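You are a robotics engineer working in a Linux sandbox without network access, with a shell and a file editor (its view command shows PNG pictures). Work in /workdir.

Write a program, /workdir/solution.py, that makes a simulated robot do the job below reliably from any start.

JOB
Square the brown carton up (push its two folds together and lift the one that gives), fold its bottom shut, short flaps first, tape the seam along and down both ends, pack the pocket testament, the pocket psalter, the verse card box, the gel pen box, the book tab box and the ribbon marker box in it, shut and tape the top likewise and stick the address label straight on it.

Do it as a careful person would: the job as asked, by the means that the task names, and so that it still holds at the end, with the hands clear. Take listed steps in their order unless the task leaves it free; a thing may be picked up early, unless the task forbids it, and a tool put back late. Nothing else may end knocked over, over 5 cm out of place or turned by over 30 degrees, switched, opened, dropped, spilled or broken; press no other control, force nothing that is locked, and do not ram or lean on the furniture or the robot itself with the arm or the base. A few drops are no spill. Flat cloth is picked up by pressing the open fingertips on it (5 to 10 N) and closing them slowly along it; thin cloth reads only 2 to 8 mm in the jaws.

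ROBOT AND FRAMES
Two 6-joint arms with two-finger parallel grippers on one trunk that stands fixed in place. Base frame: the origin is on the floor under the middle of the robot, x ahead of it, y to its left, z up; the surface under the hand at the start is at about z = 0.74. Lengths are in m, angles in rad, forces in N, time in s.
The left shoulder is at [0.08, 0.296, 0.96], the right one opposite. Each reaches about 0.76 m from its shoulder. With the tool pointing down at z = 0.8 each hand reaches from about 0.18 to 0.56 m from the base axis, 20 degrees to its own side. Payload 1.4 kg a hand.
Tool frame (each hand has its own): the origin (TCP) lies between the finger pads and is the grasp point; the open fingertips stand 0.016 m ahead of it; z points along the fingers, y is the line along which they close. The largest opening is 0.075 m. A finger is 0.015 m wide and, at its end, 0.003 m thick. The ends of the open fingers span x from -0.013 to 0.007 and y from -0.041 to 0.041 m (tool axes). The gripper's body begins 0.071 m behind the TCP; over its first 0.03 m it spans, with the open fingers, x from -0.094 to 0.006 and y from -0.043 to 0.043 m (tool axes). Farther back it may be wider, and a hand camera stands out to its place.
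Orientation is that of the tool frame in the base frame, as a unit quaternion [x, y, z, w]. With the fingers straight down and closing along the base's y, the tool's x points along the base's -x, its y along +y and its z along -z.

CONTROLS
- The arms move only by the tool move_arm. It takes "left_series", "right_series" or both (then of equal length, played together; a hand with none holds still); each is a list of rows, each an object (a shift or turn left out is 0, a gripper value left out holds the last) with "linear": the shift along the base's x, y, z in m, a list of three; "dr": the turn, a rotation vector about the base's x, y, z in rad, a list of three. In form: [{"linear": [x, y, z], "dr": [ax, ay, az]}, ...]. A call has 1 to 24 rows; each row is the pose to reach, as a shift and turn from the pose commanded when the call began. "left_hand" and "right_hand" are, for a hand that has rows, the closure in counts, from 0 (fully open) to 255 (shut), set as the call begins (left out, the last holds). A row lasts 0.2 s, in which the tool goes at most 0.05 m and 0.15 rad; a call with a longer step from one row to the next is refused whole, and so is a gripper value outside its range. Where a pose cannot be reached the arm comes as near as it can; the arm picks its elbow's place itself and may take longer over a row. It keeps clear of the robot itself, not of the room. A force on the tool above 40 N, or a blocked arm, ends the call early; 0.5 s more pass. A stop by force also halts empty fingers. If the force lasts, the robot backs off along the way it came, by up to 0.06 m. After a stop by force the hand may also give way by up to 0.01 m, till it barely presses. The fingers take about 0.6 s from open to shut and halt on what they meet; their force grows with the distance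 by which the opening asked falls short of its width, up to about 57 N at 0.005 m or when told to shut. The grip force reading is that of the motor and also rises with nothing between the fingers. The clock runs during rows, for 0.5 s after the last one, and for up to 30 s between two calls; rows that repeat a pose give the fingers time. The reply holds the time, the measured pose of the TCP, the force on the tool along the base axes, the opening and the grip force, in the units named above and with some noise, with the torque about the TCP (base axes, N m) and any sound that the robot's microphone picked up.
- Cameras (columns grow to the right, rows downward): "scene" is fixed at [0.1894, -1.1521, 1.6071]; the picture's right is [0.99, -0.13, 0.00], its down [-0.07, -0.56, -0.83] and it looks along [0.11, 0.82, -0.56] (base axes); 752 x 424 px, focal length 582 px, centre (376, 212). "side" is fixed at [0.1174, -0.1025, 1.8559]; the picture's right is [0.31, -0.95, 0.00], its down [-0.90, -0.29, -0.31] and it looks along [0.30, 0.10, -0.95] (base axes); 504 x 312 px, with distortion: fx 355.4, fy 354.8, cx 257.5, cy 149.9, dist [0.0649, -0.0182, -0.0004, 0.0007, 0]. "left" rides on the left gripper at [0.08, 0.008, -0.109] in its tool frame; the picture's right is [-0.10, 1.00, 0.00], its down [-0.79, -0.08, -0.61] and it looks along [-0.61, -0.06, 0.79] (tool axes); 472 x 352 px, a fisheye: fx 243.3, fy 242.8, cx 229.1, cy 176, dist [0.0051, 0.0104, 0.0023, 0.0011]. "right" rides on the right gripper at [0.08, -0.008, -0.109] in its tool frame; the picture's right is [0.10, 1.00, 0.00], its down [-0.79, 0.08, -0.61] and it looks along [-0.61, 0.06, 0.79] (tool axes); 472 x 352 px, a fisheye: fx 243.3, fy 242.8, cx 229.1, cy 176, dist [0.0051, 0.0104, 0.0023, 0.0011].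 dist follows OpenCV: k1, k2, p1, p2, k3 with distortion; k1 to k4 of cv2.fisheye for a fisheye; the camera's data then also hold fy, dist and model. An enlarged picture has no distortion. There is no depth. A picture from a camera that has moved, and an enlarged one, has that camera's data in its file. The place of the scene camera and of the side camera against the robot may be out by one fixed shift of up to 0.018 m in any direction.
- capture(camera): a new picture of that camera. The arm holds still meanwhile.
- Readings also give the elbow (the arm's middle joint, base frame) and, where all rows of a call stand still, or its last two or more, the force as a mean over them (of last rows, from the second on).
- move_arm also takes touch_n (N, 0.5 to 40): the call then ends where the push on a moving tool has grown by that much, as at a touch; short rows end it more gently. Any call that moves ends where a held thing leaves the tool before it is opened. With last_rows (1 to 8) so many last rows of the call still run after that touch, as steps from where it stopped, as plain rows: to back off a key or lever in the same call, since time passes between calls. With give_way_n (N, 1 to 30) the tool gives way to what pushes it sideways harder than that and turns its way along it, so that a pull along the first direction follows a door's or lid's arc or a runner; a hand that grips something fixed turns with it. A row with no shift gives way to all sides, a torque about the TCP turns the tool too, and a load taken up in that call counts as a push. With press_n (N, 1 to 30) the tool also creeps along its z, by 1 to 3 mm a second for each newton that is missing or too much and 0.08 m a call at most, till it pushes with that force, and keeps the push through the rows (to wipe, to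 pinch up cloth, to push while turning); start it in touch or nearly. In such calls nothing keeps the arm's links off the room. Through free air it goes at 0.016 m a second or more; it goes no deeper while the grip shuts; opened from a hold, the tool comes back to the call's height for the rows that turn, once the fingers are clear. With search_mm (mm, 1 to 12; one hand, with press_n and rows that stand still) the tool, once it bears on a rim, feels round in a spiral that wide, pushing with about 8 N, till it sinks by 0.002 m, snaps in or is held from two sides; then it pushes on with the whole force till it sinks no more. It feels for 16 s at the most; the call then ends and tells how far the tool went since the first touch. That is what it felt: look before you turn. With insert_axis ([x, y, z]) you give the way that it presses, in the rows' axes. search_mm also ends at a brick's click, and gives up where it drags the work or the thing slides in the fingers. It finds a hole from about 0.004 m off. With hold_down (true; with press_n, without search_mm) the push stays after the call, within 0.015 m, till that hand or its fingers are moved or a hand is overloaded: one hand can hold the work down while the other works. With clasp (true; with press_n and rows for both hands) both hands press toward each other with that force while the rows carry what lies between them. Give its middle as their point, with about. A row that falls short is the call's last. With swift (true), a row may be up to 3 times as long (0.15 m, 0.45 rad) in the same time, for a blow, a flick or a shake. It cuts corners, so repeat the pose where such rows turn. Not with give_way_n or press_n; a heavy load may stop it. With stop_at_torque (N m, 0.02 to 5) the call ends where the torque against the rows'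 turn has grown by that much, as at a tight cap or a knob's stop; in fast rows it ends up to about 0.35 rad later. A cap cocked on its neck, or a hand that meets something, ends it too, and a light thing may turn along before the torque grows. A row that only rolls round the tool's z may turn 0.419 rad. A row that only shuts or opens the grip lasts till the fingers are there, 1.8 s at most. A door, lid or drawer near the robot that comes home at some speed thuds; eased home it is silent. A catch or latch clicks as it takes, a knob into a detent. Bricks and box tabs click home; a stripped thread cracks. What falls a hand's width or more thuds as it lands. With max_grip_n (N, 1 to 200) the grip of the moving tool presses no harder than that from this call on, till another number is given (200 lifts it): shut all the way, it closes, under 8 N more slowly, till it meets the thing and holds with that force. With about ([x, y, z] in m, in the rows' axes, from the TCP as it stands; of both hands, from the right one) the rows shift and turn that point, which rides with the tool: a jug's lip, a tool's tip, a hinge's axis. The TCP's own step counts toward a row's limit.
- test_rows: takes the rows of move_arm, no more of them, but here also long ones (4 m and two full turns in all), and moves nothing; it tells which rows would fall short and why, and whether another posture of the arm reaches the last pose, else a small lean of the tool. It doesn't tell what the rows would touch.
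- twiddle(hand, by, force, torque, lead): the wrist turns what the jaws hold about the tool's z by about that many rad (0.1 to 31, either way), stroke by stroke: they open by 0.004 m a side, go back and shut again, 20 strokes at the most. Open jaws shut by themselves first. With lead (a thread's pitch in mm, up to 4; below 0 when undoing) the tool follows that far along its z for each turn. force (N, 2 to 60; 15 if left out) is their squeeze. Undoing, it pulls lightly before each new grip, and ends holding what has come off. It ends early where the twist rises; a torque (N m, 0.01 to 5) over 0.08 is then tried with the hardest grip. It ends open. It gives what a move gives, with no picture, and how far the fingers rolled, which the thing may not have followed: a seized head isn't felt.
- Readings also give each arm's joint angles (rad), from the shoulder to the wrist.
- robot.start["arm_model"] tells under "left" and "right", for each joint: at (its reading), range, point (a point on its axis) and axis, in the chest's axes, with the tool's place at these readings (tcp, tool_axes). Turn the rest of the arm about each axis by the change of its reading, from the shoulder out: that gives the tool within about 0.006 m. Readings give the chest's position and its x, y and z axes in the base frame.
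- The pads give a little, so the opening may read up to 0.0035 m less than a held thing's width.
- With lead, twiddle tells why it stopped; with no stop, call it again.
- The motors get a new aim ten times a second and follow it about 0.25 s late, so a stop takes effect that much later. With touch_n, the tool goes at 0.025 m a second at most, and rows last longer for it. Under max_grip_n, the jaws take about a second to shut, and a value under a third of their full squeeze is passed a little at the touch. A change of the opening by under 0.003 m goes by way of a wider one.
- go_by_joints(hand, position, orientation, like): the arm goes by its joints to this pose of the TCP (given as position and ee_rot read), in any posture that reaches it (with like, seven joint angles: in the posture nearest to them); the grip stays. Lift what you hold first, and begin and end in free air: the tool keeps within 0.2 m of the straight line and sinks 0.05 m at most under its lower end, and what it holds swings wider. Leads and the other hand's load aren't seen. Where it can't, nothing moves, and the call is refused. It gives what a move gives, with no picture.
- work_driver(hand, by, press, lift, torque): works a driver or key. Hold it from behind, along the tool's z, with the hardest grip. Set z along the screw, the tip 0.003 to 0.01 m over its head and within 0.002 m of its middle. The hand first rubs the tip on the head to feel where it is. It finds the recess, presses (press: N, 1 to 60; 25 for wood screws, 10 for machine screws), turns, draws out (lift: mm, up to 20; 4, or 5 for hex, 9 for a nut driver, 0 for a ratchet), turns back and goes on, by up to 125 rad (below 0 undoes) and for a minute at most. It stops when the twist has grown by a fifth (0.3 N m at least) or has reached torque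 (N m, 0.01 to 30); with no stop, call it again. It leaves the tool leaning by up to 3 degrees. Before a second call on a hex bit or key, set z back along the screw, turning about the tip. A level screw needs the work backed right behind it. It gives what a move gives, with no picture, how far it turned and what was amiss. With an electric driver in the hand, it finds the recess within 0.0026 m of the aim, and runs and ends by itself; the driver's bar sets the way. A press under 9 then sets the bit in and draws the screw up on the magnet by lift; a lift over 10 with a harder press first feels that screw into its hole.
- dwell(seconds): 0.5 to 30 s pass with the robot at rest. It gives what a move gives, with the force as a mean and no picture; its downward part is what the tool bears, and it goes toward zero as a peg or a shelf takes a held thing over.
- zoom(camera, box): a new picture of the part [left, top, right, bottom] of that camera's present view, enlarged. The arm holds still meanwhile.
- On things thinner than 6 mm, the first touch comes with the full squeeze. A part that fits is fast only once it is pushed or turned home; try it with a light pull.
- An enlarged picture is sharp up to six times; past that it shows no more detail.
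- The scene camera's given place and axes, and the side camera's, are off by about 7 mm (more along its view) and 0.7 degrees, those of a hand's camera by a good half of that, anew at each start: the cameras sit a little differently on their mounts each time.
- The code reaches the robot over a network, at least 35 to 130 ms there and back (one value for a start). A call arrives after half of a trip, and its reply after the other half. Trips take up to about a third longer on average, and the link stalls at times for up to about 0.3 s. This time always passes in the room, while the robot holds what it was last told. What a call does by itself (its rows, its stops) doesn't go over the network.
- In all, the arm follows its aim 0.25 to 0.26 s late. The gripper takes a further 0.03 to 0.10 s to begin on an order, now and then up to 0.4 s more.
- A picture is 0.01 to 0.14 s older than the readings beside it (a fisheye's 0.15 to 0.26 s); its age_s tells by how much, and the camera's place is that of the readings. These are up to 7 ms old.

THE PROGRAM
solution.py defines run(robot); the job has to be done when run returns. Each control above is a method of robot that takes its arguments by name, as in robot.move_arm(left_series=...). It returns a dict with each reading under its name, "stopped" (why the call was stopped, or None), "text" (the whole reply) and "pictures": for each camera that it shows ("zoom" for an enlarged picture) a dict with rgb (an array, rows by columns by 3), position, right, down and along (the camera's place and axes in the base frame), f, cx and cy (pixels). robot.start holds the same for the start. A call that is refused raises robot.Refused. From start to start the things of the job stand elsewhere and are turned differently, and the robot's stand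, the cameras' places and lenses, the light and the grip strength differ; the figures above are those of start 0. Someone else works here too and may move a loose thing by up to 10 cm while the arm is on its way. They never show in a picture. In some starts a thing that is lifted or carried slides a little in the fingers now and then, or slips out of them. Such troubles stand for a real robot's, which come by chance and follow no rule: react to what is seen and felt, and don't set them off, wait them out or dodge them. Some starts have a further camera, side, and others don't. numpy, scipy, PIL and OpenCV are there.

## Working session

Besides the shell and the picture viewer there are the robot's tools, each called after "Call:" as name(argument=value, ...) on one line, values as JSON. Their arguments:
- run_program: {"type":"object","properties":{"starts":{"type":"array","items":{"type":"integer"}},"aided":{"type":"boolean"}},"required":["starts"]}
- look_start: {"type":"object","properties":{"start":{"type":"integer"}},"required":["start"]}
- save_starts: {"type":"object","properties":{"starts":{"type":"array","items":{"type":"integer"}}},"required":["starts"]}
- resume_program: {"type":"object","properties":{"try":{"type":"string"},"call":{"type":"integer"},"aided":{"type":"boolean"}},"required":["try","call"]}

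Start 0 reads:
time: 0.0
left_position: [0.3114, 0.2423, 0.9835]
left_ee_rot: [0.003, 1.0, -0.004, 0.002]
left_ft_force: [0.3, 0.2, 0.0]
left_ft_torque: [-0.03, -0.01, 0.0]
left_gripper_width: 0.0749
left_finger_force: 0.1
left_joint angles: [0.19, 0.105, 0.0, 1.7, 1.332, 1.564, 0.185]
left_elbow: [0.1062, 0.2891, 1.2222]
right_position: [0.2726, -0.0214, 0.9813]
right_ee_rot: [-0.002, 1.0, 0.002, 0.001]
right_ft_force: [-0.5, 0.4, 0.3]
right_ft_torque: [-0.02, 0.03, 0.04]
right_gripper_width: 0.0747
right_finger_force: 0.1
right_joint angles: [0.826, 0.415, 0.0, 1.316, 1.407, 1.569, 0.822]
right_elbow: [0.1442, -0.2089, 1.2003]
chest position: [0.0001, -0.0001, 0.9599]
chest axes: [[1.0, 0.0, 0.0], [0.0, 1.0, 0.0], [0.0, 0.0, 1.0]]
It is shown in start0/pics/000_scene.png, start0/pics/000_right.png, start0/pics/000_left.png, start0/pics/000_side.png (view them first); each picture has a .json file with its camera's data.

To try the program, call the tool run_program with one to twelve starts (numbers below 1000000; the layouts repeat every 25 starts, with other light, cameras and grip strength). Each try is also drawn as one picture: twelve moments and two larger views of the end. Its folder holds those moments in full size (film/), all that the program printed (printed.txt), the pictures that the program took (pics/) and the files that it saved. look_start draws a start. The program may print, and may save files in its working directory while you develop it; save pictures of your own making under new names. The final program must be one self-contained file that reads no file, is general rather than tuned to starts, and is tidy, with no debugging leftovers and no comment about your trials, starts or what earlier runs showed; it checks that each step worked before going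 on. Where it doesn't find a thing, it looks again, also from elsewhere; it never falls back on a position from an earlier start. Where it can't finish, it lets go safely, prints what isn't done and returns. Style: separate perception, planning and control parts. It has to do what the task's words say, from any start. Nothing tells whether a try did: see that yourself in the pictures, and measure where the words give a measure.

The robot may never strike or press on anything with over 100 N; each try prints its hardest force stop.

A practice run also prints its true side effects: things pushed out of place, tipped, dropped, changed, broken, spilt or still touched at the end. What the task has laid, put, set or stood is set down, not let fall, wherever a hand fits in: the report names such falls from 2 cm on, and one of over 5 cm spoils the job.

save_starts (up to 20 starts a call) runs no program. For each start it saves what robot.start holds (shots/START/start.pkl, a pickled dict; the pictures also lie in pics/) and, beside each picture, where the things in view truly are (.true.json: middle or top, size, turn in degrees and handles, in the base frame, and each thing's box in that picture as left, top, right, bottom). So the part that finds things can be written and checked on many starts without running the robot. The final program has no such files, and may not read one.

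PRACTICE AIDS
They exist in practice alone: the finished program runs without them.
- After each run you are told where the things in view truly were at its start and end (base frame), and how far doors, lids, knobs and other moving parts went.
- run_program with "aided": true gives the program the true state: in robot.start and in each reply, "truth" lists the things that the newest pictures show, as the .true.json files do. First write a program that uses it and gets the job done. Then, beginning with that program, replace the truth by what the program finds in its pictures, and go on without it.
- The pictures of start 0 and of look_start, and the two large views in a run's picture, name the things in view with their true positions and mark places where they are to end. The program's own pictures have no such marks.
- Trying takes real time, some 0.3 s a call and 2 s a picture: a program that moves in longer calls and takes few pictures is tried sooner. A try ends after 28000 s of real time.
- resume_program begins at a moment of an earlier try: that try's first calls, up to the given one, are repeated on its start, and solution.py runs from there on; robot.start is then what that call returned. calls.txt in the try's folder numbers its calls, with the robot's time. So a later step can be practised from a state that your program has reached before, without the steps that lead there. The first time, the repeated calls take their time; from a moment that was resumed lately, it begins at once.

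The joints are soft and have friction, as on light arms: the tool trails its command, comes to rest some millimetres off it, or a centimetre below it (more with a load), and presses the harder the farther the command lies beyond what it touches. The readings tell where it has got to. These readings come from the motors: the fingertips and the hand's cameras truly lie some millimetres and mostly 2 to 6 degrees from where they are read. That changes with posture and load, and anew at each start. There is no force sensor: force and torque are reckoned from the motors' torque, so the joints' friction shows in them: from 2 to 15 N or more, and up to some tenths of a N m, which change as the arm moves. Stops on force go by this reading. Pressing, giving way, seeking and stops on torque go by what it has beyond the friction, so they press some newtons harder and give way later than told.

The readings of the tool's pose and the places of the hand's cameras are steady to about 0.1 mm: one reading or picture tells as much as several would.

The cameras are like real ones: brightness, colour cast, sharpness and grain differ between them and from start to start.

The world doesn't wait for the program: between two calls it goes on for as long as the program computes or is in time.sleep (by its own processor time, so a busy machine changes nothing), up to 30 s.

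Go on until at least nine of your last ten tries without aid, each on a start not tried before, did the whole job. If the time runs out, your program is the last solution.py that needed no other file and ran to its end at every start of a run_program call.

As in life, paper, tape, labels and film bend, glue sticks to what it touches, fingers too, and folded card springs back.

```bash
cd /workdir; ls -laR . | head -100; nproc; free -g
```

```text
.:
total 16
drwxr-xr-x  4 agent agent 4096 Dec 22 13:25 .
drwxr-xr-x 22 root  root  4096 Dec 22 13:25 ..
drwxr-xr-x  2 agent agent 4096 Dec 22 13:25 pics
drwxr-xr-x  3 agent agent 4096 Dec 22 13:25 start0

./pics:
total 8
drwxr-xr-x 2 agent agent 4096 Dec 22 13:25 .
drwxr-xr-x 4 agent agent 4096 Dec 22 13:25 ..

./start0:
total 12
drwxr-xr-x 3 agent agent 4096 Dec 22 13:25 .
drwxr-xr-x 4 agent agent 4096 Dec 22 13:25 ..
drwxr-xr-x 2 agent agent 4096 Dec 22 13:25 pics

./start0/pics:
total 1160
drwxr-xr-x 2 agent agent   4096 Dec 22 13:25 .
drwxr-xr-x 3 agent agent   4096 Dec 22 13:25 ..
-rw-r--r-- 1 agent agent    274 Jan  1  1970 000_left.json
-rw-r--r-- 1 agent agent 228655 Jan  1  1970 000_left.png
-rw-r--r-- 1 agent agent    274 Jan  1  1970 000_right.json
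-rw-r--r-- 1 agent agent 223372 Jan  1  1970 000_right.png
-rw-r--r-- 1 agent agent    199 Jan  1  1970 000_scene.json
-rw-r--r-- 1 agent agent 464347 Jan  1  1970 000_scene.png
-rw-r--r-- 1 agent agent    276 Jan  1  1970 000_side.json
-rw-r--r-- 1 agent agent 241187 Jan  1  1970 000_side.png
2
               total        used        free      shared  buff/cache   available
Mem:               3           0           3           0           0           3
Swap:              0           0           0
```

View /workdir/start0/pics/000_scene.png

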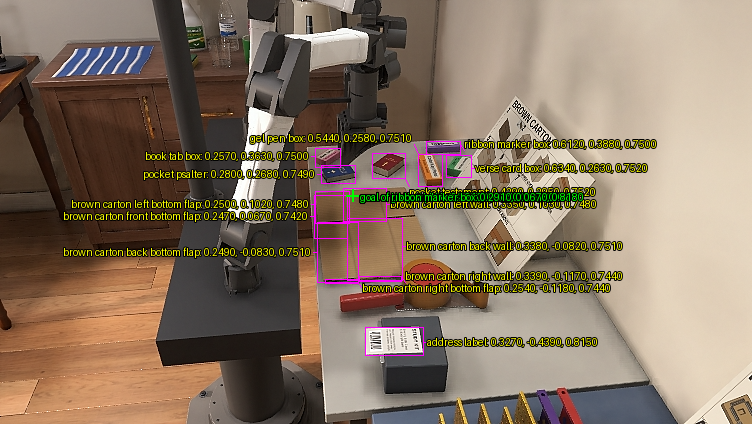

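View /workdir/start0/pics/000_side.png

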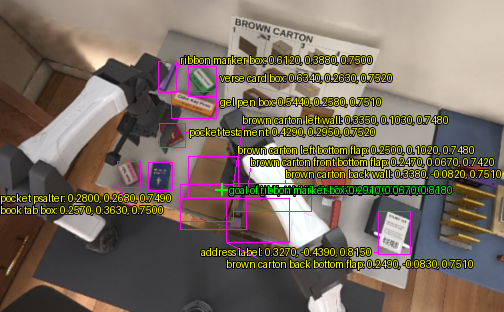

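View /workdir/start0/pics/000_left.png

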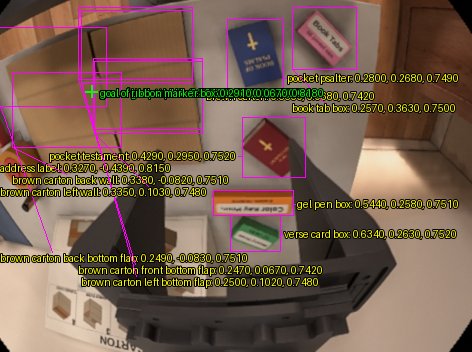

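View /workdir/start0/pics/000_right.png

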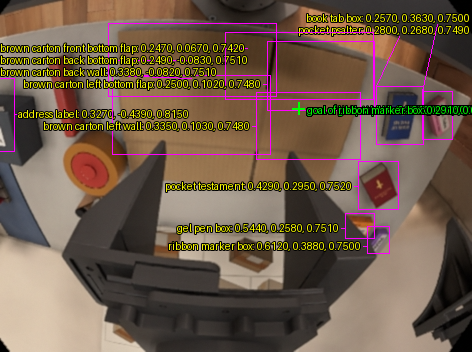

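Call:
save_starts(starts=[0,1,2,3,4,5,6,7,8,9,10,11,12,13,14,15,16,17,18,19])

```text
shots/0: start.pkl, pics/000_scene.true.json, pics/000_right.true.json, pics/000_left.true.json, pics/000_side.true.json
shots/1: start.pkl, pics/000_scene.true.json, pics/000_right.true.json, pics/000_left.true.json, pics/000_side.true.json
shots/2: start.pkl, pics/000_scene.true.json, pics/000_right.true.json, pics/000_left.true.json, pics/000_side.true.json
shots/3: start.pkl, pics/000_scene.true.json, pics/000_right.true.json, pics/000_left.true.json, pics/000_side.true.json
shots/4: start.pkl, pics/000_scene.true.json, pics/000_right.true.json, pics/000_left.true.json, pics/000_side.true.json
shots/5: start.pkl, pics/000_scene.true.json, pics/000_right.true.json, pics/000_left.true.json, pics/000_side.true.json
shots/6: start.pkl, pics/000_scene.true.json, pics/000_right.true.json, pics/000_left.true.json, pics/000_side.true.json
shots/7: start.pkl, pics/000_scene.true.json, pics/000_right.true.json, pics/000_left.true.json, pics/000_side.true.json
shots/8: start.pkl, pics/000_scene.true.json, pics/000_right.true.json, pics/000_left.true.json, pics/000_side.true.json
shots/9: start.pkl, pics/000_scene.true.json, pics/000_right.true.json, pics/000_left.true.json, pics/000_side.true.json
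shots/10: start.pkl, pics/000_scene.true.json, pics/000_right.true.json, pics/000_left.true.json, pics/000_side.true.json
shots/11: start.pkl, pics/000_scene.true.json, pics/000_right.true.json, pics/000_left.true.json, pics/000_side.true.json
shots/12: start.pkl, pics/000_scene.true.json, pics/000_right.true.json, pics/000_left.true.json, pics/000_side.true.json
shots/13: start.pkl, pics/000_scene.true.json, pics/000_right.true.json, pics/000_left.true.json, pics/000_side.true.json
shots/14: start.pkl, pics/000_scene.true.json, pics/000_right.true.json, pics/000_left.true.json, pics/000_side.true.json
shots/15: start.pkl, pics/000_scene.true.json, pics/000_right.true.json, pics/000_left.true.json, pics/000_side.true.json
shots/16: start.pkl, pics/000_scene.true.json, pics/000_right.true.json, pics/000_left.true.json, pics/000_side.true.json
shots/17: start.pkl, pics/000_scene.true.json, pics/000_right.true.json, pics/000_left.true.json, pics/000_side.true.json
shots/18: start.pkl, pics/000_scene.true.json, pics/000_right.true.json, pics/000_left.true.json, pics/000_side.true.json
shots/19: start.pkl, pics/000_scene.true.json, pics/000_right.true.json, pics/000_left.true.json, pics/000_side.true.json
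```

```bash
cd /workdir; cat start0/pics/*.json; python3 -c "import sys,cv2,scipy,numpy;print(sys.version,cv2.__version__,scipy.__version__,numpy.__version__)"; pip list 2>/dev/null
```

```text
{"position": [0.2312, 0.2512, 1.092], "right": [0.1012, 0.9949, -0.0059], "down": [0.7857, -0.0763, 0.6139], "along": [0.6103, -0.0668, -0.7894], "f": 243.3, "cx": 229.1, "cy": 176.0, "fy": 242.8, "dist": [0.0051, 0.0104, 0.0023, 0.0011], "model": "fisheye", "age_s": 0.197}{"position": [0.1926, -0.0298, 1.0905], "right": [-0.1025, 0.9947, 0.0048], "down": [0.7863, 0.0781, 0.6129], "along": [0.6093, 0.0666, -0.7901], "f": 243.3, "cx": 229.1, "cy": 176.0, "fy": 242.8, "dist": [0.0051, 0.0104, 0.0023, 0.0011], "model": "fisheye", "age_s": 0.202}{"position": [0.1894, -1.1521, 1.6071], "right": [0.9916, -0.1296, 0.0], "down": [-0.0727, -0.5564, -0.8277], "along": [0.1073, 0.8208, -0.5611], "f": 582.5, "cx": 376.0, "cy": 212.0, "age_s": 0.079}{"position": [0.1174, -0.1025, 1.8559], "right": [0.3068, -0.9518, 0.0], "down": [-0.9047, -0.2916, -0.3107], "along": [0.2958, 0.0953, -0.9505], "f": 355.4, "cx": 257.5, "cy": 149.9, "fy": 354.8, "dist": [0.0649, -0.0182, -0.0004, 0.0007, 0], "model": "radial", "age_s": 0.1}3.13.15 (main, Aug  5 2026, 12:25:43) [GCC 15.3.0] 4.12.0 1.16.1 2.3.5
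```

```bash
cd /workdir; ls shots/0/pics; cat shots/0/pics/000_scene.true.json; echo; python3 -c "
import pickle
s=pickle.load(open('shots/0/start.pkl','rb'))
for k,v in s.items():
    if k!='pictures': print(k,':',v)
for k,v in s['pictures'].items(): print(k,{a:(b if a!='rgb' else b.shape) for a,b in v.items()})
"
```

```text
000_left.json
000_left.png
000_left.true.json
000_right.json
000_right.png
000_right.true.json
000_scene.json
000_scene.png
000_scene.true.json
000_side.json
000_side.png
000_side.true.json
{"time_s": 0.0, "things": [{"name": "brown carton", "centre": [0.335, 0.068, 0.742], "size": [0.22, 0.101, 0.004], "yaw": -89.0, "tilt": 0, "foot_top_z": [0.74, 0.743]}, {"name": "pocket testament", "centre": [0.429, 0.295, 0.752], "size": [0.056, 0.088, 0.024], "yaw": -42.0, "tilt": 0, "foot_top_z": [0.74, 0.764], "box": [372, 153, 405, 178]}, {"name": "brown carton inside", "top": [0.291, 0.067, 0.818], "size": [0.208, 0.138], "yaw": -89.0}, {"name": "pocket psalter", "centre": [0.28, 0.268, 0.749], "size": [0.054, 0.084, 0.018], "yaw": -76.0, "tilt": 0, "foot_top_z": [0.74, 0.758], "box": [321, 165, 355, 183]}, {"name": "verse card box", "centre": [0.634, 0.263, 0.752], "size": [0.052, 0.088, 0.024], "yaw": 147.0, "tilt": 0, "foot_top_z": [0.74, 0.764], "box": [446, 155, 471, 177]}, {"name": "gel pen box", "centre": [0.544, 0.258, 0.751], "size": [0.044, 0.145, 0.022], "yaw": 179.0, "tilt": 0, "foot_top_z": [0.74, 0.762], "box": [418, 154, 442, 186]}, {"name": "book tab box", "centre": [0.257, 0.363, 0.75], "size": [0.04, 0.07, 0.02], "yaw": -42.0, "tilt": 0, "foot_top_z": [0.74, 0.76], "box": [315, 148, 340, 167]}, {"name": "ribbon marker box", "centre": [0.612, 0.388, 0.75], "size": [0.036, 0.1, 0.02], "yaw": -90.0, "tilt": 0, "foot_top_z": [0.74, 0.76],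 "box": [426, 141, 460, 154]}, {"name": "address label", "centre": [0.327, -0.439, 0.815], "size": [0.062, 0.1, 0.0], "yaw": -94.0, "tilt": 0, "foot_top_z": [0.814, 0.816], "box": [365, 327, 423, 355]}, {"name": "brown carton back bottom flap", "centre": [0.249, -0.083, 0.751], "handles": [[0.22, -0.119, 0.751]], "moves": "turns", "axis": [0.02, -1.0, 0.0], "pivot": [0.287, -0.082, 0.751], "now": 0.0, "shut_open": [90.0, 0.0], "box": [317, 222, 358, 282]}, {"name": "brown carton back wall", "centre": [0.338, -0.082, 0.751], "moves": "turns", "axis": [-1.0, -0.02, 0.0], "pivot": [0.34, -0.192, 0.749], "now": 178.0, "shut_open": [90.0, 0.0], "box": [347, 218, 402, 280]}, {"name": "brown carton right bottom flap", "centre": [0.254, -0.118, 0.744], "handles": [[0.224, -0.095, 0.744]], "moves": "turns", "axis": [-0.02, 1.0, -0.03], "pivot": [0.292, -0.118, 0.744], "now": -0.0, "shut_open": [90.0, 0.0], "box": [325, 279, 358, 283]}, {"name": "brown carton front bottom flap", "centre": [0.247, 0.067, 0.742], "handles": [[0.216, 0.102, 0.742]], "moves": "turns", "axis": [-0.02, 1.0, 0.0], "pivot": [0.285, 0.067, 0.742], "now": 0.0, "shut_open": [90.0, 0.0], "box": [314, 195, 347, 238]}, {"name": "brown carton right wall", "centre": [0.339, -0.117, 0.744], "moves": "turns", "axis": [-1.0, -0.02, 0.0], "pivot": [0.337, -0.042, 0.743], "now": 2.0, "shut_open": [90.0, 0.0], "box": [359, 276, 401, 281]}, {"name": "brown carton left bottom flap", "centre": [0.25, 0.102, 0.748], "handles": [[0.221, 0.077, 0.749]], "moves": "turns", "axis": [0.02, -1.0, 0.03], "pivot": [0.288, 0.103, 0.748], "now": 0.0, "shut_open": [90.0, 0.0], "box": [315, 191, 349, 223]}, {"name": "brown carton left wall", "centre": [0.335, 0.103, 0.748], "moves": "turns", "axis": [-1.0, -0.02, 0.0], "pivot": [0.336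, 0.028, 0.749], "now": 2.0, "shut_open": [90.0, 0.0], "box": [343, 188, 386, 221]}]}
stopped : None
text : time: 0.0
left_position: [0.3114, 0.2423, 0.9835]
left_ee_rot: [0.003, 1.0, -0.004, 0.002]
left_ft_force: [0.3, 0.2, 0.0]
left_ft_torque: [-0.03, -0.01, 0.0]
left_gripper_width: 0.0749
left_finger_force: 0.1
left_joint angles: [0.19, 0.105, 0.0, 1.7, 1.332, 1.564, 0.185]
left_elbow: [0.1062, 0.2891, 1.2222]
right_position: [0.2726, -0.0214, 0.9813]
right_ee_rot: [-0.002, 1.0, 0.002, 0.001]
right_ft_force: [-0.5, 0.4, 0.3]
right_ft_torque: [-0.02, 0.03, 0.04]
right_gripper_width: 0.0747
right_finger_force: 0.1
right_joint angles: [0.826, 0.415, 0.0, 1.316, 1.407, 1.569, 0.822]
right_elbow: [0.1442, -0.2089, 1.2003]
chest position: [0.0001, -0.0001, 0.9599]
chest axes: [[1.0, 0.0, 0.0], [0.0, 1.0, 0.0], [0.0, 0.0, 1.0]]
time : 0.0
left_position : [0.3114, 0.2423, 0.9835]
left_ee_rot : [0.003, 1.0, -0.004, 0.002]
left_ft_force : [0.3, 0.2, 0.0]
left_ft_torque : [-0.03, -0.01, 0.0]
left_gripper_width : 0.0749
left_finger_force : 0.1
left_joint angles : [0.19, 0.105, 0.0, 1.7, 1.332, 1.564, 0.185]
left_elbow : [0.1062, 0.2891, 1.2222]
right_position : [0.2726, -0.0214, 0.9813]
right_ee_rot : [-0.002, 1.0, 0.002, 0.001]
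right_ft_force : [-0.5, 0.4, 0.3]
right_ft_torque : [-0.02, 0.03, 0.04]
right_gripper_width : 0.0747
right_finger_force : 0.1
right_joint angles : [0.826, 0.415, 0.0, 1.316, 1.407, 1.569, 0.822]
right_elbow : [0.1442, -0.2089, 1.2003]
chest position : [0.0001, -0.0001, 0.9599]
chest axes : [[1.0, 0.0, 0.0], [0.0, 1.0, 0.0], [0.0, 0.0, 1.0]]
arm_model : {'left': {'at': [0.19024, 0.10559, 0.0, 1.69995, 1.33186, 1.56434, 0.1857], 'range': [[-2.58309, 3.01942], [-1.53589, 2.05949], [0.0, 0.0], [0.03491, 3.05433], [-1.53589, 1.53589], [0.03491, 3.10669], [-2.05949, 2.05949]], 'point': [[0.06, 0.3, -0.0409], [0.0796, 0.2962, 0.0], [0.0796, 0.2962, 0.0], [0.1069, 0.2909, 0.2625], [0.3546, 0.2432, 0.2639], [0.3937, 0.2357, 0.1901], [0.355, 0.243, 0.1546]], 'axis': [[0.0, 0.0, -1.0], [0.1891, 0.982, 0.0], [0.0, 0.0, 0.0], [0.1891, 0.982, 0.0], [0.1891, 0.982, 0.0], [0.982, -0.1891, 0.0041], [-0.0029, 0.0071, 1.0]], 'slides': [False, False, False, False, False, False, False], 'tcp': [0.3114, 0.2422, 0.0235], 'tool_axes': [[-1.0, 0.0045, -0.0029], [0.0045, 1.0, -0.0071], [0.0029, -0.0071, -1.0]]}, 'right': {'at': [0.82606, 0.41521, 0.0, 1.31598, 1.40621, 1.56905, 0.82188], 'range': [[-2.58309, 3.01942], [-1.53589, 2.05949], [0.0, 0.0], [0.03491, 3.05433], [-1.53589, 1.53589], [0.03491, 3.10669], [-2.05949, 2.05949]], 'point': [[0.06, -0.3, -0.0409], [0.0735, -0.2853, 0.0], [0.0735, -0.2853, 0.0], [0.1457, -0.207, 0.2416], [0.3161, -0.0221, 0.2617], [0.3431, 0.0071, 0.1878], [0.3164, -0.0218, 0.1524]], 'axis': [[0.0, 0.0, 1.0], [-0.7352, 0.6778, 0.0], [0.0, 0.0, 0.0], [-0.7352, 0.6778, 0.0], [-0.7352, 0.6778, 0.0], [-0.6778, -0.7352, -0.0042], [0.0016, 0.0042, -1.0]], 'slides': [False, False, False, False, False, False, False], 'tcp': [0.2726, -0.0214, 0.0213], 'tool_axes': [[-1.0,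 -0.0042, -0.0016], [-0.0042, 1.0, 0.0042], [0.0016, 0.0042, -1.0]]}}
scene {'position': array([ 0.1894, -1.1521,  1.6071]), 'right': array([ 0.9916, -0.1296,  0.    ]), 'down': array([-0.0727, -0.5564, -0.8277]), 'along': array([ 0.1073,  0.8208, -0.5611]), 'f': 582.5, 'cx': 376.0, 'cy': 212.0, 'age_s': 0.079, 'rgb': (424, 752, 3)}
right {'position': array([ 0.1926, -0.0298,  1.0905]), 'right': array([-0.1025,  0.9947,  0.0048]), 'down': array([0.7863, 0.0781, 0.6129]), 'along': array([ 0.6093,  0.0666, -0.7901]), 'f': 243.3, 'cx': 229.1, 'cy': 176.0, 'fy': 242.8, 'dist': array([0.0051, 0.0104, 0.0023, 0.0011]), 'model': 'fisheye', 'age_s': 0.202, 'rgb': (352, 472, 3)}
left {'position': array([0.2312, 0.2512, 1.092 ]), 'right': array([ 0.1012,  0.9949, -0.0059]), 'down': array([ 0.7857, -0.0763,  0.6139]), 'along': array([ 0.6103, -0.0668, -0.7894]), 'f': 243.3, 'cx': 229.1, 'cy': 176.0, 'fy': 242.8, 'dist': array([0.0051, 0.0104, 0.0023, 0.0011]), 'model': 'fisheye', 'age_s': 0.197, 'rgb': (352, 472, 3)}
side {'position': array([ 0.1174, -0.1025,  1.8559]), 'right': array([ 0.3068, -0.9518,  0.    ]), 'down': array([-0.9047, -0.2916, -0.3107]), 'along': array([ 0.2958,  0.0953, -0.9505]), 'f': 355.4, 'cx': 257.5, 'cy': 149.9, 'fy': 354.8, 'dist': array([ 0.0649, -0.0182, -0.0004,  0.0007,  0.    ]), 'model': 'radial', 'age_s': 0.1, 'rgb': (312, 504, 3)}
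```

Call:
save_starts(starts=[20,21,22,23,24])

```text
shots/20: start.pkl, pics/000_scene.true.json, pics/000_right.true.json, pics/000_left.true.json, pics/000_side.true.json
shots/21: start.pkl, pics/000_scene.true.json, pics/000_right.true.json, pics/000_left.true.json, pics/000_side.true.json
shots/22: start.pkl, pics/000_scene.true.json, pics/000_right.true.json, pics/000_left.true.json, pics/000_side.true.json
shots/23: start.pkl, pics/000_scene.true.json, pics/000_right.true.json, pics/000_left.true.json, pics/000_side.true.json
shots/24: start.pkl, pics/000_scene.true.json, pics/000_right.true.json, pics/000_left.true.json, pics/000_side.true.json
```

```bash
cd /workdir; mkdir -p view tools; python3 -c "
import json,glob
for s in range(25):
    T={}
    for f in glob.glob(f'shots/{s}/pics/*.true.json'):
        for t in json.load(open(f))['things']: T[t['name']]=t
    print(s, len(glob.glob(f'shots/{s}/pics/*.true.json')))
    for n,t in T.items():
        if 'size' in t: print('   ',n,t.get('centre',t.get('top')),t['size'],t['yaw'])
"
python3 -c "
import cv2,numpy as np
ims=[cv2.imread(f'shots/{s}/pics/000_scene.png') for s in range(25)]
print([i.shape for i in ims])
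"
```

```text
0 4
    brown carton [0.335, 0.068, 0.742] [0.22, 0.101, 0.004] -89.0
    pocket testament [0.429, 0.295, 0.752] [0.056, 0.088, 0.024] -42.0
    brown carton inside [0.291, 0.067, 0.818] [0.208, 0.138] -89.0
    pocket psalter [0.28, 0.268, 0.749] [0.054, 0.084, 0.018] -76.0
    verse card box [0.634, 0.263, 0.752] [0.052, 0.088, 0.024] 147.0
    gel pen box [0.544, 0.258, 0.751] [0.044, 0.145, 0.022] 179.0
    book tab box [0.257, 0.363, 0.75] [0.04, 0.07, 0.02] -42.0
    ribbon marker box [0.612, 0.388, 0.75] [0.036, 0.1, 0.02] -90.0
    address label [0.327, -0.439, 0.815] [0.062, 0.1, 0.0] -94.0
1 4
    brown carton [0.411, 0.121, 0.742] [0.22, 0.101, 0.004] -100.0
    pocket testament [0.297, 0.305, 0.752] [0.056, 0.088, 0.024] -87.0
    brown carton inside [0.367, 0.129, 0.818] [0.208, 0.138] -100.0
    pocket psalter [0.307, 0.424, 0.749] [0.054, 0.084, 0.018] 6.0
    verse card box [0.419, 0.305, 0.752] [0.052, 0.088, 0.024] -92.0
    gel pen box [0.519, 0.345, 0.751] [0.044, 0.145, 0.022] 179.0
    book tab box [0.392, 0.42, 0.75] [0.04, 0.07, 0.02] 166.0
    ribbon marker box [0.605, 0.354, 0.75] [0.036, 0.1, 0.02] 163.0
    address label [0.335, -0.375, 0.815] [0.062, 0.1, 0.0] -90.0
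2 4
    brown carton [0.424, 0.054, 0.742] [0.22, 0.101, 0.004] -81.0
    pocket testament [0.356, 0.241, 0.752] [0.056, 0.088, 0.024] -110.0
    brown carton inside [0.38, 0.047, 0.818] [0.208, 0.138] -81.0
    pocket psalter [0.368, 0.376, 0.749] [0.054, 0.084, 0.018] -19.0
    verse card box [0.54, 0.312, 0.752] [0.052, 0.088, 0.024] -97.0
    gel pen box [0.662, 0.327, 0.751] [0.044, 0.145, 0.022] -8.0
    book tab box [0.481, 0.404, 0.75] [0.04, 0.07, 0.02] 71.0
    ribbon marker box [0.476, 0.24, 0.75] [0.036, 0.1, 0.02] -83.0
    address label [0.394, -0.435, 0.815] [0.062, 0.1, 0.0] -97.0
3 4
    brown carton [0.32, -0.058, 0.742] [0.22, 0.101, 0.004] -87.0
    pocket testament [0.248, 0.171, 0.752] [0.056, 0.088, 0.024] 7.0
    brown carton inside [0.276, -0.06, 0.818] [0.208, 0.138] -87.0
    pocket psalter [0.243, 0.303, 0.749] [0.054, 0.084, 0.018] -29.0
    verse card box [0.373, 0.131, 0.752] [0.052, 0.088, 0.024] -111.0
    gel pen box [0.478, 0.249, 0.751] [0.044, 0.145, 0.022] -177.0
    book tab box [0.366, 0.241, 0.75] [0.04, 0.07, 0.02] 45.0
    ribbon marker box [0.595, 0.188, 0.75] [0.036, 0.1, 0.02] 12.0
    address label [0.255, -0.53, 0.815] [0.062, 0.1, 0.0] -88.0
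4 4
    brown carton [0.387, 0.07, 0.742] [0.22, 0.101, 0.004] -90.0
    pocket testament [0.297, 0.255, 0.752] [0.056, 0.088, 0.024] -87.0
    brown carton inside [0.342, 0.07, 0.818] [0.208, 0.138] -90.0
    pocket psalter [0.25, 0.361, 0.749] [0.054, 0.084, 0.018] -111.0
    verse card box [0.409, 0.355, 0.752] [0.052, 0.088, 0.024] -36.0
    gel pen box [0.519, 0.295, 0.751] [0.044, 0.145, 0.022] 179.0
    book tab box [0.69, 0.284, 0.75] [0.04, 0.07, 0.02] 89.0
    ribbon marker box [0.592, 0.285, 0.75] [0.036, 0.1, 0.02] -178.0
    address label [0.335, -0.425, 0.815] [0.062, 0.1, 0.0] -90.0
5 4
    brown carton [0.386, -0.017, 0.742] [0.22, 0.101, 0.004] -73.0
    pocket testament [0.305, 0.236, 0.752] [0.056, 0.088, 0.024] 109.0
    brown carton inside [0.344, -0.03, 0.818] [0.208, 0.138] -73.0
    pocket psalter [0.368, 0.346, 0.749] [0.054, 0.084, 0.018] 87.0
    verse card box [0.472, 0.22, 0.752] [0.052, 0.088, 0.024] 89.0
    gel pen box [0.569, 0.245, 0.751] [0.044, 0.145, 0.022] 179.0
    book tab box [0.476, 0.352, 0.75] [0.04, 0.07, 0.02] -49.0
    ribbon marker box [0.678, 0.293, 0.75] [0.036, 0.1, 0.02] -34.0
    address label [0.355, -0.492, 0.815] [0.062, 0.1, 0.0] -87.0
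6 4
    brown carton [0.382, 0.036, 0.742] [0.22, 0.101, 0.004] -86.0
    pocket testament [0.256, 0.208, 0.752] [0.056, 0.088, 0.024] 32.0
    brown carton inside [0.337, 0.033, 0.818] [0.208, 0.138] -86.0
    pocket psalter [0.297, 0.327, 0.749] [0.054, 0.084, 0.018] 157.0
    verse card box [0.419, 0.257, 0.752] [0.052, 0.088, 0.024] 18.0
    gel pen box [0.518, 0.281, 0.751] [0.044, 0.145, 0.022] 179.0
    book tab box [0.412, 0.364, 0.75] [0.04, 0.07, 0.02] 25.0
    ribbon marker box [0.662, 0.195, 0.75] [0.036, 0.1, 0.02] 94.0
    address label [0.369, -0.478, 0.815] [0.062, 0.1, 0.0] -94.0
7 4
    brown carton [0.483, 0.02, 0.742] [0.22, 0.101, 0.004] -89.0
    pocket testament [0.31, 0.23, 0.752] [0.056, 0.088, 0.024] 82.0
    brown carton inside [0.438, 0.019, 0.818] [0.208, 0.138] -89.0
    pocket psalter [0.364, 0.319, 0.749] [0.054, 0.084, 0.018] -77.0
    verse card box [0.48, 0.187, 0.752] [0.052, 0.088, 0.024] -83.0
    gel pen box [0.599, 0.347, 0.751] [0.044, 0.145, 0.022] 80.0
    book tab box [0.582, 0.251, 0.75] [0.04, 0.07, 0.02] -31.0
    ribbon marker box [0.731, 0.211, 0.75] [0.036, 0.1, 0.02] 131.0
    address label [0.439, -0.492, 0.815] [0.062, 0.1, 0.0] -87.0
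8 4
    brown carton [0.386, 0.007, 0.742] [0.22, 0.101, 0.004] -101.0
    pocket testament [0.216, 0.15, 0.752] [0.056, 0.088, 0.024] 24.0
    brown carton inside [0.342, 0.016, 0.818] [0.208, 0.138] -101.0
    pocket psalter [0.214, 0.289, 0.749] [0.054, 0.084, 0.018] 116.0
    verse card box [0.366, 0.183, 0.752] [0.052, 0.088, 0.024] -115.0
    gel pen box [0.45, 0.288, 0.751] [0.044, 0.145, 0.022] 112.0
    book tab box [0.309, 0.285, 0.75] [0.04, 0.07, 0.02] 5.0
    ribbon marker box [0.578, 0.187, 0.75] [0.036, 0.1, 0.02] 78.0
    address label [0.405, -0.535, 0.815] [0.062, 0.1, 0.0] -84.0
9 4
    brown carton [0.437, -0.03, 0.742] [0.22, 0.101, 0.004] -90.0
    pocket testament [0.347, 0.155, 0.752] [0.056, 0.088, 0.024] -87.0
    brown carton inside [0.392, -0.03, 0.818] [0.208, 0.138] -90.0
    pocket psalter [0.396, 0.263, 0.749] [0.054, 0.084, 0.018] -89.0
    verse card box [0.469, 0.155, 0.752] [0.052, 0.088, 0.024] -92.0
    gel pen box [0.616, 0.302, 0.751] [0.044, 0.145, 0.022] 99.0
    book tab box [0.522, 0.223, 0.75] [0.04, 0.07, 0.02] 103.0
    ribbon marker box [0.612, 0.196, 0.75] [0.036, 0.1, 0.02] 160.0
    address label [0.385, -0.525, 0.815] [0.062, 0.1, 0.0] -90.0
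10 4
    brown carton [0.387, -0.009, 0.742] [0.22, 0.101, 0.004] -100.0
    pocket testament [0.304, 0.186, 0.752] [0.056, 0.088, 0.024] -78.0
    brown carton inside [0.343, -0.001, 0.818] [0.208, 0.138] -100.0
    pocket psalter [0.255, 0.299, 0.749] [0.054, 0.084, 0.018] 80.0
    verse card box [0.423, 0.167, 0.752] [0.052, 0.088, 0.024] -91.0
    gel pen box [0.547, 0.259, 0.751] [0.044, 0.145, 0.022] -179.0
    book tab box [0.431, 0.303, 0.75] [0.04, 0.07, 0.02] -149.0
    ribbon marker box [0.648, 0.311, 0.75] [0.036, 0.1, 0.02] -68.0
    address label [0.446, -0.493, 0.815] [0.062, 0.1, 0.0] -92.0
11 4
    brown carton [0.487, 0.12, 0.742] [0.22, 0.101, 0.004] -90.0
    pocket testament [0.4, 0.324, 0.752] [0.056, 0.088, 0.024] 95.0
    brown carton inside [0.442, 0.12, 0.818] [0.208, 0.138] -90.0
    pocket psalter [0.359, 0.419, 0.749] [0.054, 0.084, 0.018] -61.0
    verse card box [0.519, 0.305, 0.752] [0.052, 0.088, 0.024] -92.0
    gel pen box [0.66, 0.439, 0.751] [0.044, 0.145, 0.022] 104.0
    book tab box [0.534, 0.433, 0.75] [0.04, 0.07, 0.02] -29.0
    ribbon marker box [0.699, 0.314, 0.75] [0.036, 0.1, 0.02] -58.0
    address label [0.435, -0.375, 0.815] [0.062, 0.1, 0.0] -90.0
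12 4
    brown carton [0.389, 0.088, 0.742] [0.22, 0.101, 0.004] -77.0
    pocket testament [0.319, 0.254, 0.752] [0.056, 0.088, 0.024] -84.0
    brown carton inside [0.345, 0.078, 0.818] [0.208, 0.138] -77.0
    pocket psalter [0.335, 0.352, 0.749] [0.054, 0.084, 0.018] -117.0
    verse card box [0.432, 0.259, 0.752] [0.052, 0.088, 0.024] -90.0
    gel pen box [0.565, 0.36, 0.751] [0.044, 0.145, 0.022] -9.0
    book tab box [0.471, 0.387, 0.75] [0.04, 0.07, 0.02] 179.0
    ribbon marker box [0.659, 0.241, 0.75] [0.036, 0.1, 0.02] -103.0
    address label [0.388, -0.429, 0.815] [0.062, 0.1, 0.0] -101.0
13 4
    brown carton [0.395, 0.111, 0.742] [0.22, 0.101, 0.004] -94.0
    pocket testament [0.243, 0.28, 0.752] [0.056, 0.088, 0.024] 162.0
    brown carton inside [0.351, 0.114, 0.818] [0.208, 0.138] -94.0
    pocket psalter [0.279, 0.417, 0.749] [0.054, 0.084, 0.018] -129.0
    verse card box [0.39, 0.291, 0.752] [0.052, 0.088, 0.024] 17.0
    gel pen box [0.496, 0.354, 0.751] [0.044, 0.145, 0.022] 11.0
    book tab box [0.392, 0.405, 0.75] [0.04, 0.07, 0.02] 89.0
    ribbon marker box [0.623, 0.419, 0.75] [0.036, 0.1, 0.02] 168.0
    address label [0.324, -0.387, 0.815] [0.062, 0.1, 0.0] -92.0
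14 4
    brown carton [0.349, 0.066, 0.742] [0.22, 0.101, 0.004] -89.0
    pocket testament [0.318, 0.26, 0.752] [0.056, 0.088, 0.024] -9.0
    brown carton inside [0.305, 0.065, 0.818] [0.208, 0.138] -89.0
    pocket psalter [0.246, 0.383, 0.749] [0.054, 0.084, 0.018] -146.0
    verse card box [0.417, 0.258, 0.752] [0.052, 0.088, 0.024] -95.0
    gel pen box [0.513, 0.332, 0.751] [0.044, 0.145, 0.022] 5.0
    book tab box [0.4, 0.357, 0.75] [0.04, 0.07, 0.02] 11.0
    ribbon marker box [0.616, 0.334, 0.75] [0.036, 0.1, 0.02] 20.0
    address label [0.358, -0.441, 0.815] [0.062, 0.1, 0.0] -85.0
15 4
    brown carton [0.37, 0.144, 0.742] [0.22, 0.101, 0.004] -103.0
    pocket testament [0.282, 0.345, 0.752] [0.056, 0.088, 0.024] -15.0
    brown carton inside [0.326, 0.154, 0.818] [0.208, 0.138] -103.0
    pocket psalter [0.308, 0.447, 0.749] [0.054, 0.084, 0.018] 76.0
    verse card box [0.415, 0.326, 0.752] [0.052, 0.088, 0.024] -105.0
    gel pen box [0.522, 0.327, 0.751] [0.044, 0.145, 0.022] 174.0
    book tab box [0.416, 0.426, 0.75] [0.04, 0.07, 0.02] 57.0
    ribbon marker box [0.622, 0.36, 0.75] [0.036, 0.1, 0.02] 98.0
    address label [0.346, -0.389, 0.815] [0.062, 0.1, 0.0] -88.0
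16 4
    brown carton [0.485, -0.019, 0.742] [0.22, 0.101, 0.004] -74.0
    pocket testament [0.394, 0.157, 0.752] [0.056, 0.088, 0.024] -72.0
    brown carton inside [0.443, -0.031, 0.818] [0.208, 0.138] -74.0
    pocket psalter [0.376, 0.296, 0.749] [0.054, 0.084, 0.018] -94.0
    verse card box [0.52, 0.205, 0.752] [0.052, 0.088, 0.024] -95.0
    gel pen box [0.694, 0.162, 0.751] [0.044, 0.145, 0.022] 91.0
    book tab box [0.487, 0.297, 0.75] [0.04, 0.07, 0.02] 67.0
    ribbon marker box [0.752, 0.254, 0.75] [0.036, 0.1, 0.02] 134.0
    address label [0.503, -0.534, 0.815] [0.062, 0.1, 0.0] -90.0
17 4
    brown carton [0.334, 0.1, 0.742] [0.22, 0.101, 0.004] -114.0
    pocket testament [0.274, 0.306, 0.752] [0.056, 0.088, 0.024] 89.0
    brown carton inside [0.294, 0.119, 0.818] [0.208, 0.138] -114.0
    pocket psalter [0.213, 0.407, 0.749] [0.054, 0.084, 0.018] -82.0
    verse card box [0.637, 0.426, 0.752] [0.052, 0.088, 0.024] -176.0
    gel pen box [0.445, 0.325, 0.751] [0.044, 0.145, 0.022] -90.0
    book tab box [0.373, 0.423, 0.75] [0.04, 0.07, 0.02] -113.0
    ribbon marker box [0.523, 0.42, 0.75] [0.036, 0.1, 0.02] 150.0
    address label [0.414, -0.385, 0.815] [0.062, 0.1, 0.0] -97.0
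18 4
    brown carton [0.41, -0.04, 0.742] [0.22, 0.101, 0.004] -73.0
    pocket testament [0.405, 0.142, 0.752] [0.056, 0.088, 0.024] -77.0
    brown carton inside [0.367, -0.053, 0.818] [0.208, 0.138] -73.0
    pocket psalter [0.405, 0.254, 0.749] [0.054, 0.084, 0.018] -41.0
    verse card box [0.57, 0.083, 0.752] [0.052, 0.088, 0.024] -150.0
    gel pen box [0.637, 0.238, 0.751] [0.044, 0.145, 0.022] -179.0
    book tab box [0.508, 0.233, 0.75] [0.04, 0.07, 0.02] -161.0
    ribbon marker box [0.756, 0.249, 0.75] [0.036, 0.1, 0.02] 159.0
    address label [0.438, -0.534, 0.815] [0.062, 0.1, 0.0] -85.0
19 4
    brown carton [0.435, 0.059, 0.742] [0.22, 0.101, 0.004] -77.0
    pocket testament [0.356, 0.24, 0.752] [0.056, 0.088, 0.024] 100.0
    brown carton inside [0.392, 0.048, 0.818] [0.208, 0.138] -77.0
    pocket psalter [0.333, 0.333, 0.749] [0.054, 0.084, 0.018] -100.0
    verse card box [0.489, 0.28, 0.752] [0.052, 0.088, 0.024] -94.0
    gel pen box [0.583, 0.328, 0.751] [0.044, 0.145, 0.022] 171.0
    book tab box [0.461, 0.359, 0.75] [0.04, 0.07, 0.02] -78.0
    ribbon marker box [0.722, 0.296, 0.75] [0.036, 0.1, 0.02] 50.0
    address label [0.403, -0.443, 0.815] [0.062, 0.1, 0.0] -83.0
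20 4
    brown carton [0.391, -0.035, 0.742] [0.22, 0.101, 0.004] -83.0
    pocket testament [0.367, 0.148, 0.752] [0.056, 0.088, 0.024] -90.0
    brown carton inside [0.347, -0.041, 0.818] [0.208, 0.138] -83.0
    pocket psalter [0.338, 0.266, 0.749] [0.054, 0.084, 0.018] 145.0
    verse card box [0.467, 0.167, 0.752] [0.052, 0.088, 0.024] -20.0
    gel pen box [0.569, 0.195, 0.751] [0.044, 0.145, 0.022] 179.0
    book tab box [0.446, 0.273, 0.75] [0.04, 0.07, 0.02] -112.0
    ribbon marker box [0.688, 0.202, 0.75] [0.036, 0.1, 0.02] -148.0
    address label [0.415, -0.531, 0.815] [0.062, 0.1, 0.0] -98.0
21 4
    brown carton [0.411, 0.115, 0.742] [0.22, 0.101, 0.004] -85.0
    pocket testament [0.314, 0.303, 0.752] [0.056, 0.088, 0.024] 158.0
    brown carton inside [0.367, 0.111, 0.818] [0.208, 0.138] -85.0
    pocket psalter [0.39, 0.449, 0.749] [0.054, 0.084, 0.018] -87.0
    verse card box [0.472, 0.309, 0.752] [0.052, 0.088, 0.024] 123.0
    gel pen box [0.522, 0.478, 0.751] [0.044, 0.145, 0.022] 89.0
    book tab box [0.597, 0.345, 0.75] [0.04, 0.07, 0.02] 31.0
    ribbon marker box [0.725, 0.257, 0.75] [0.036, 0.1, 0.02] -114.0
    address label [0.394, -0.394, 0.815] [0.062, 0.1, 0.0] -93.0
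    red tape gun [0.43, -0.211, 0.769] [0.307, 0.125, 0.058] -5.0
22 4
    brown carton [0.498, -0.058, 0.742] [0.22, 0.101, 0.004] -90.0
    pocket testament [0.441, 0.155, 0.752] [0.056, 0.088, 0.024] 123.0
    brown carton inside [0.453, -0.057, 0.818] [0.208, 0.138] -90.0
    pocket psalter [0.432, 0.267, 0.749] [0.054, 0.084, 0.018] -135.0
    verse card box [0.568, 0.145, 0.752] [0.052, 0.088, 0.024] -108.0
    gel pen box [0.666, 0.083, 0.751] [0.044, 0.145, 0.022] -176.0
    book tab box [0.577, 0.238, 0.75] [0.04, 0.07, 0.02] -137.0
    ribbon marker box [0.739, 0.265, 0.75] [0.036, 0.1, 0.02] -100.0
    address label [0.494, -0.53, 0.815] [0.062, 0.1, 0.0] -101.0
23 4
    brown carton [0.387, -0.08, 0.742] [0.22, 0.101, 0.004] -90.0
    pocket testament [0.264, 0.099, 0.752] [0.056, 0.088, 0.024] -75.0
    brown carton inside [0.342, -0.08, 0.818] [0.208, 0.138] -90.0
    pocket psalter [0.284, 0.227, 0.749] [0.054, 0.084, 0.018] -29.0
    verse card box [0.403, 0.105, 0.752] [0.052, 0.088, 0.024] 20.0
    gel pen box [0.519, 0.145, 0.751] [0.044, 0.145, 0.022] 179.0
    book tab box [0.408, 0.26, 0.75] [0.04, 0.07, 0.02] 53.0
    ribbon marker box [0.622, 0.113, 0.75] [0.036, 0.1, 0.02] 75.0
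    address label [0.335, -0.575, 0.815] [0.062, 0.1, 0.0] -90.0
24 4
    brown carton [0.352, 0.022, 0.742] [0.22, 0.101, 0.004] -91.0
    pocket testament [0.24, 0.23, 0.752] [0.056, 0.088, 0.024] -2.0
    brown carton inside [0.307, 0.023, 0.818] [0.208, 0.138] -91.0
    pocket psalter [0.219, 0.343, 0.749] [0.054, 0.084, 0.018] 179.0
    verse card box [0.372, 0.2, 0.752] [0.052, 0.088, 0.024] -91.0
    gel pen box [0.478, 0.24, 0.751] [0.044, 0.145, 0.022] 179.0
    book tab box [0.412, 0.3, 0.75] [0.04, 0.07, 0.02] 11.0
    ribbon marker box [0.607, 0.318, 0.75] [0.036, 0.1, 0.02] 78.0
    address label [0.305, -0.494, 0.815] [0.062, 0.1, 0.0] -93.0
[(424, 752, 3), (424, 752, 3), (424, 752, 3), (424, 752, 3), (424, 752, 3), (424, 752, 3), (424, 752, 3), (424, 752, 3), (424, 752, 3), (424, 752, 3), (424, 752, 3), (424, 752, 3), (424, 752, 3), (424, 752, 3), (424, 752, 3), (424, 752, 3), (424, 752, 3), (424, 752, 3), (424, 752, 3), (424, 752, 3), (424, 752, 3), (424, 752, 3), (424, 752, 3), (424, 752, 3), (424, 752, 3)]
```

```bash
cd /workdir; cat > solution.py <<'E'
import cv2, numpy as np
def save(n,r,k='zoom'):
    p=r['pictures'][k]
    cv2.imwrite(n+'.png',p['rgb'][:,:,::-1])
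    print(n,p['rgb'].shape,{a:b for a,b in p.items() if a!='rgb'})
def run(robot):
    print([a for a in dir(robot) if not a.startswith('_')])
    for t in robot.start.get('truth',[]): print(t)
    save('z_sheet',robot.zoom(camera='scene',box=[440,85,620,285]))
    save('z_sheet2',robot.zoom(camera='side',box=[215,5,395,145]))
    save('z_gun',robot.zoom(camera='scene',box=[330,245,500,325]))
    save('z_label',robot.zoom(camera='scene',box=[350,305,470,400]))
    r=robot.zoom(camera='scene',box=[300,180,470,295])
    save('z_carton',r)
    print(r['text'])
    save('z_items',robot.zoom(camera='scene',box=[300,125,490,200]))
    r=robot.move_arm(right_series=[{'linear':[0,-0.03*i,0]} for i in range(1,8)])
    print(r['text']); print(r.keys(), r['pictures'].keys())
    for t in r.get('truth',[]): print(t)
    r=robot.capture(camera='right')
    save('c_right',r,'right')
    for t in r.get('truth',[]): print(t)
    save('z_right',robot.zoom(camera='right',box=[60,0,400,260]))
E
```

```text
(no output)
```

Call:
run_program(starts=[0], aided=true)

```text
start 0: the program ran to its end; ended at 3 s after 9 calls; force stops 0; side effects: none; picture: runs/003_start0/film.png
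truly, at the start (base frame, m): brown carton middle [0.335, 0.068, 0.742], turned -89.0 degrees; pocket testament middle [0.429, 0.295, 0.752], turned -42.0 degrees; brown carton inside top [0.291, 0.067, 0.818], turned -89.0 degrees; pocket psalter middle [0.28, 0.268, 0.749], turned -76.0 degrees; verse card box middle [0.634, 0.263, 0.752], turned 147.0 degrees; gel pen box middle [0.544, 0.258, 0.751], turned 179.0 degrees; book tab box middle [0.257, 0.363, 0.75], turned -42.0 degrees; ribbon marker box middle [0.612, 0.388, 0.75], turned -90.0 degrees; address label middle [0.327, -0.439, 0.815], turned -94.0 degrees; brown carton back bottom flap middle [0.249, -0.083, 0.751], turned to 0.0 degrees (shut 90.0, open 0.0); brown carton back wall middle [0.338, -0.082, 0.751], turned to 178.0 degrees (shut 90.0, open 0.0); brown carton right bottom flap middle [0.254, -0.118, 0.744], turned to -0.0 degrees (shut 90.0, open 0.0); brown carton front bottom flap middle [0.247, 0.067, 0.742], turned to 0.0 degrees (shut 90.0, open 0.0); brown carton right wall middle [0.339, -0.117, 0.744], turned to 2.0 degrees (shut 90.0, open 0.0); brown carton left bottom flap middle [0.25, 0.102, 0.748], turned to 0.0 degrees (shut 90.0, open 0.0); brown carton left wall middle [0.335, 0.103, 0.748], turned to 2.0 degrees (shut 90.0, open 0.0)
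truly, at the end (base frame, m): brown carton middle [0.335, 0.068, 0.742], turned -89.0 degrees; pocket testament middle [0.429, 0.295, 0.752], turned -42.0 degrees; brown carton inside top [0.291, 0.067, 0.818], turned -89.0 degrees; pocket psalter middle [0.28, 0.268, 0.749], turned -76.0 degrees; verse card box middle [0.634, 0.263, 0.752], turned 147.0 degrees; gel pen box middle [0.544, 0.258, 0.751], turned 179.0 degrees; book tab box middle [0.257, 0.363, 0.75], turned -42.0 degrees; ribbon marker box middle [0.612, 0.388, 0.75], turned -90.0 degrees; address label middle [0.327, -0.439, 0.815], turned -94.0 degrees; red tape gun middle [0.394, -0.258, 0.769], turned 4.0 degrees; brown carton right bottom flap middle [0.254, -0.118, 0.744], turned to -0.0 degrees (shut 90.0, open 0.0); brown carton right wall middle [0.339, -0.117, 0.744], turned to 2.0 degrees (shut 90.0, open 0.0); brown carton left wall middle [0.335, 0.103, 0.748], turned to 2.0 degrees (shut 90.0, open 0.0); brown carton back bottom flap middle [0.249, -0.083, 0.751], turned to 0.0 degrees (shut 90.0, open 0.0); brown carton left bottom flap middle [0.25, 0.102, 0.748], turned to 0.0 degrees (shut 90.0, open 0.0); brown carton back wall middle [0.338, -0.082, 0.751], turned to 178.0 degrees (shut 90.0, open 0.0)
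truly, parts that move: brown carton back bottom flap turns from 90 (shut) to 0 (open) degrees: 0 at the start, 0 to 0 on the way, 0 at the end; brown carton back wall turns from 90 (shut) to 0 (open) degrees: 178 at the start, 178 to 178 on the way, 178 at the end; brown carton right bottom flap turns from 90 (shut) to 0 (open) degrees: -0 at the start, -0 to -0 on the way, -0 at the end; brown carton front bottom flap turns from 90 (shut) to 0 (open) degrees: 0 at the start, 0 to 0 on the way, 0 at the end; brown carton right wall turns from 90 (shut) to 0 (open) degrees: 2 at the start, 2 to 2 on the way, 2 at the end; brown carton left bottom flap turns from 90 (shut) to 0 (open) degrees: 0 at the start, 0 to 0 on the way, 0 at the end; brown carton left wall turns from 90 (shut) to 0 (open) degrees: 2 at the start, 2 to 2 on the way, 2 at the end
': [0.28, 0.268, 0.749], 'size': [0.054, 0.084, 0.018], 'yaw': -76.0, 'tilt': 0, 'foot_top_z': [0.74, 0.758]}
{'name': 'verse card box', 'centre': [0.634, 0.263, 0.752], 'size': [0.052, 0.088, 0.024], 'yaw': 147.0, 'tilt': 0, 'foot_top_z': [0.74, 0.764]}
{'name': 'gel pen box', 'centre': [0.544, 0.258, 0.751], 'size': [0.044, 0.145, 0.022], 'yaw': 179.0, 'tilt': 0, 'foot_top_z': [0.74, 0.762]}
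{'name': 'book tab box', 'centre': [0.257, 0.363, 0.75], 'size': [0.04, 0.07, 0.02], 'yaw': -42.0, 'tilt': 0, 'foot_top_z': [0.74, 0.76]}
{'name': 'ribbon marker box', 'centre': [0.612, 0.388, 0.75], 'size': [0.036, 0.1, 0.02], 'yaw': -90.0, 'tilt': 0, 'foot_top_z': [0.74, 0.76]}
{'name': 'address label', 'centre': [0.327, -0.439, 0.815], 'size': [0.062, 0.1, 0.0], 'yaw': -94.0, 'tilt': 0, 'foot_top_z': [0.814, 0.816]}
{'name': 'red tape gun', 'centre': [0.394, -0.258, 0.769], 'size': [0.307, 0.125, 0.058], 'yaw': 4.0, 'tilt': 0, 'foot_top_z': [0.74, 0.798], 'handles': [[0.302, -0.282, 0.769]]}
{'name': 'brown carton right bottom flap', 'centre': [0.254, -0.118, 0.744], 'handles': [[0.224, -0.095, 0.744]], 'moves': 'turns', 'axis': [-0.02, 1.0, -0.03], 'pivot': [0.292, -0.118, 0.744], 'now': -0.0, 'shut_open': [90.0, 0.0]}
{'name': 'brown carton right wall', 'centre': [0.339, -0.117, 0.744], 'moves': 'turns', 'axis': [-1.0, -0.02, 0.0], 'pivot': [0.337, -0.042, 0.743], 'now': 2.0, 'shut_open': [90.0, 0.0]}
{'name': 'brown carton left wall', 'centre': [0.335, 0.103, 0.748], 'moves': 'turns', 'axis': [-1.0, -0.02, 0.0], 'pivot': [0.336, 0.028, 0.749], 'now': 2.0, 'shut_open': [90.0, 0.0]}
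{'name': 'brown carton back bottom flap', 'centre': [0.249, -0.083, 0.751], 'handles': [[0.22, -0.119, 0.751]], 'moves': 'turns', 'axis': [0.02, -1.0, 0.0], 'pivot': [0.287, -0.082, 0.751], 'now': 0.0, 'shut_open': [90.0, 0.0]}
{'name': 'brown carton left bottom flap', 'centre': [0.25, 0.102, 0.748], 'handles': [[0.221, 0.077, 0.749]], 'moves': 'turns', 'axis': [0.02, -1.0, 0.03], 'pivot': [0.288, 0.103, 0.748], 'now': 0.0, 'shut_open': [90.0, 0.0]}
{'name': 'brown carton back wall', 'centre': [0.338, -0.082, 0.751], 'moves': 'turns', 'axis': [-1.0, -0.02, 0.0], 'pivot': [0.34, -0.192, 0.749], 'now': 178.0, 'shut_open': [90.0, 0.0]}
z_right (472, 472, 3) {'position': array([ 0.1906, -0.2409,  1.0896]), 'right': array([-0.0977,  0.9952, -0.0022]), 'down': array([0.7878, 0.0786, 0.611 ]), 'along': array([ 0.6082,  0.0579, -0.7917]), 'f': 223.7, 'cx': 233.9, 'cy': 309.9, 'age_s': 0.193}
```

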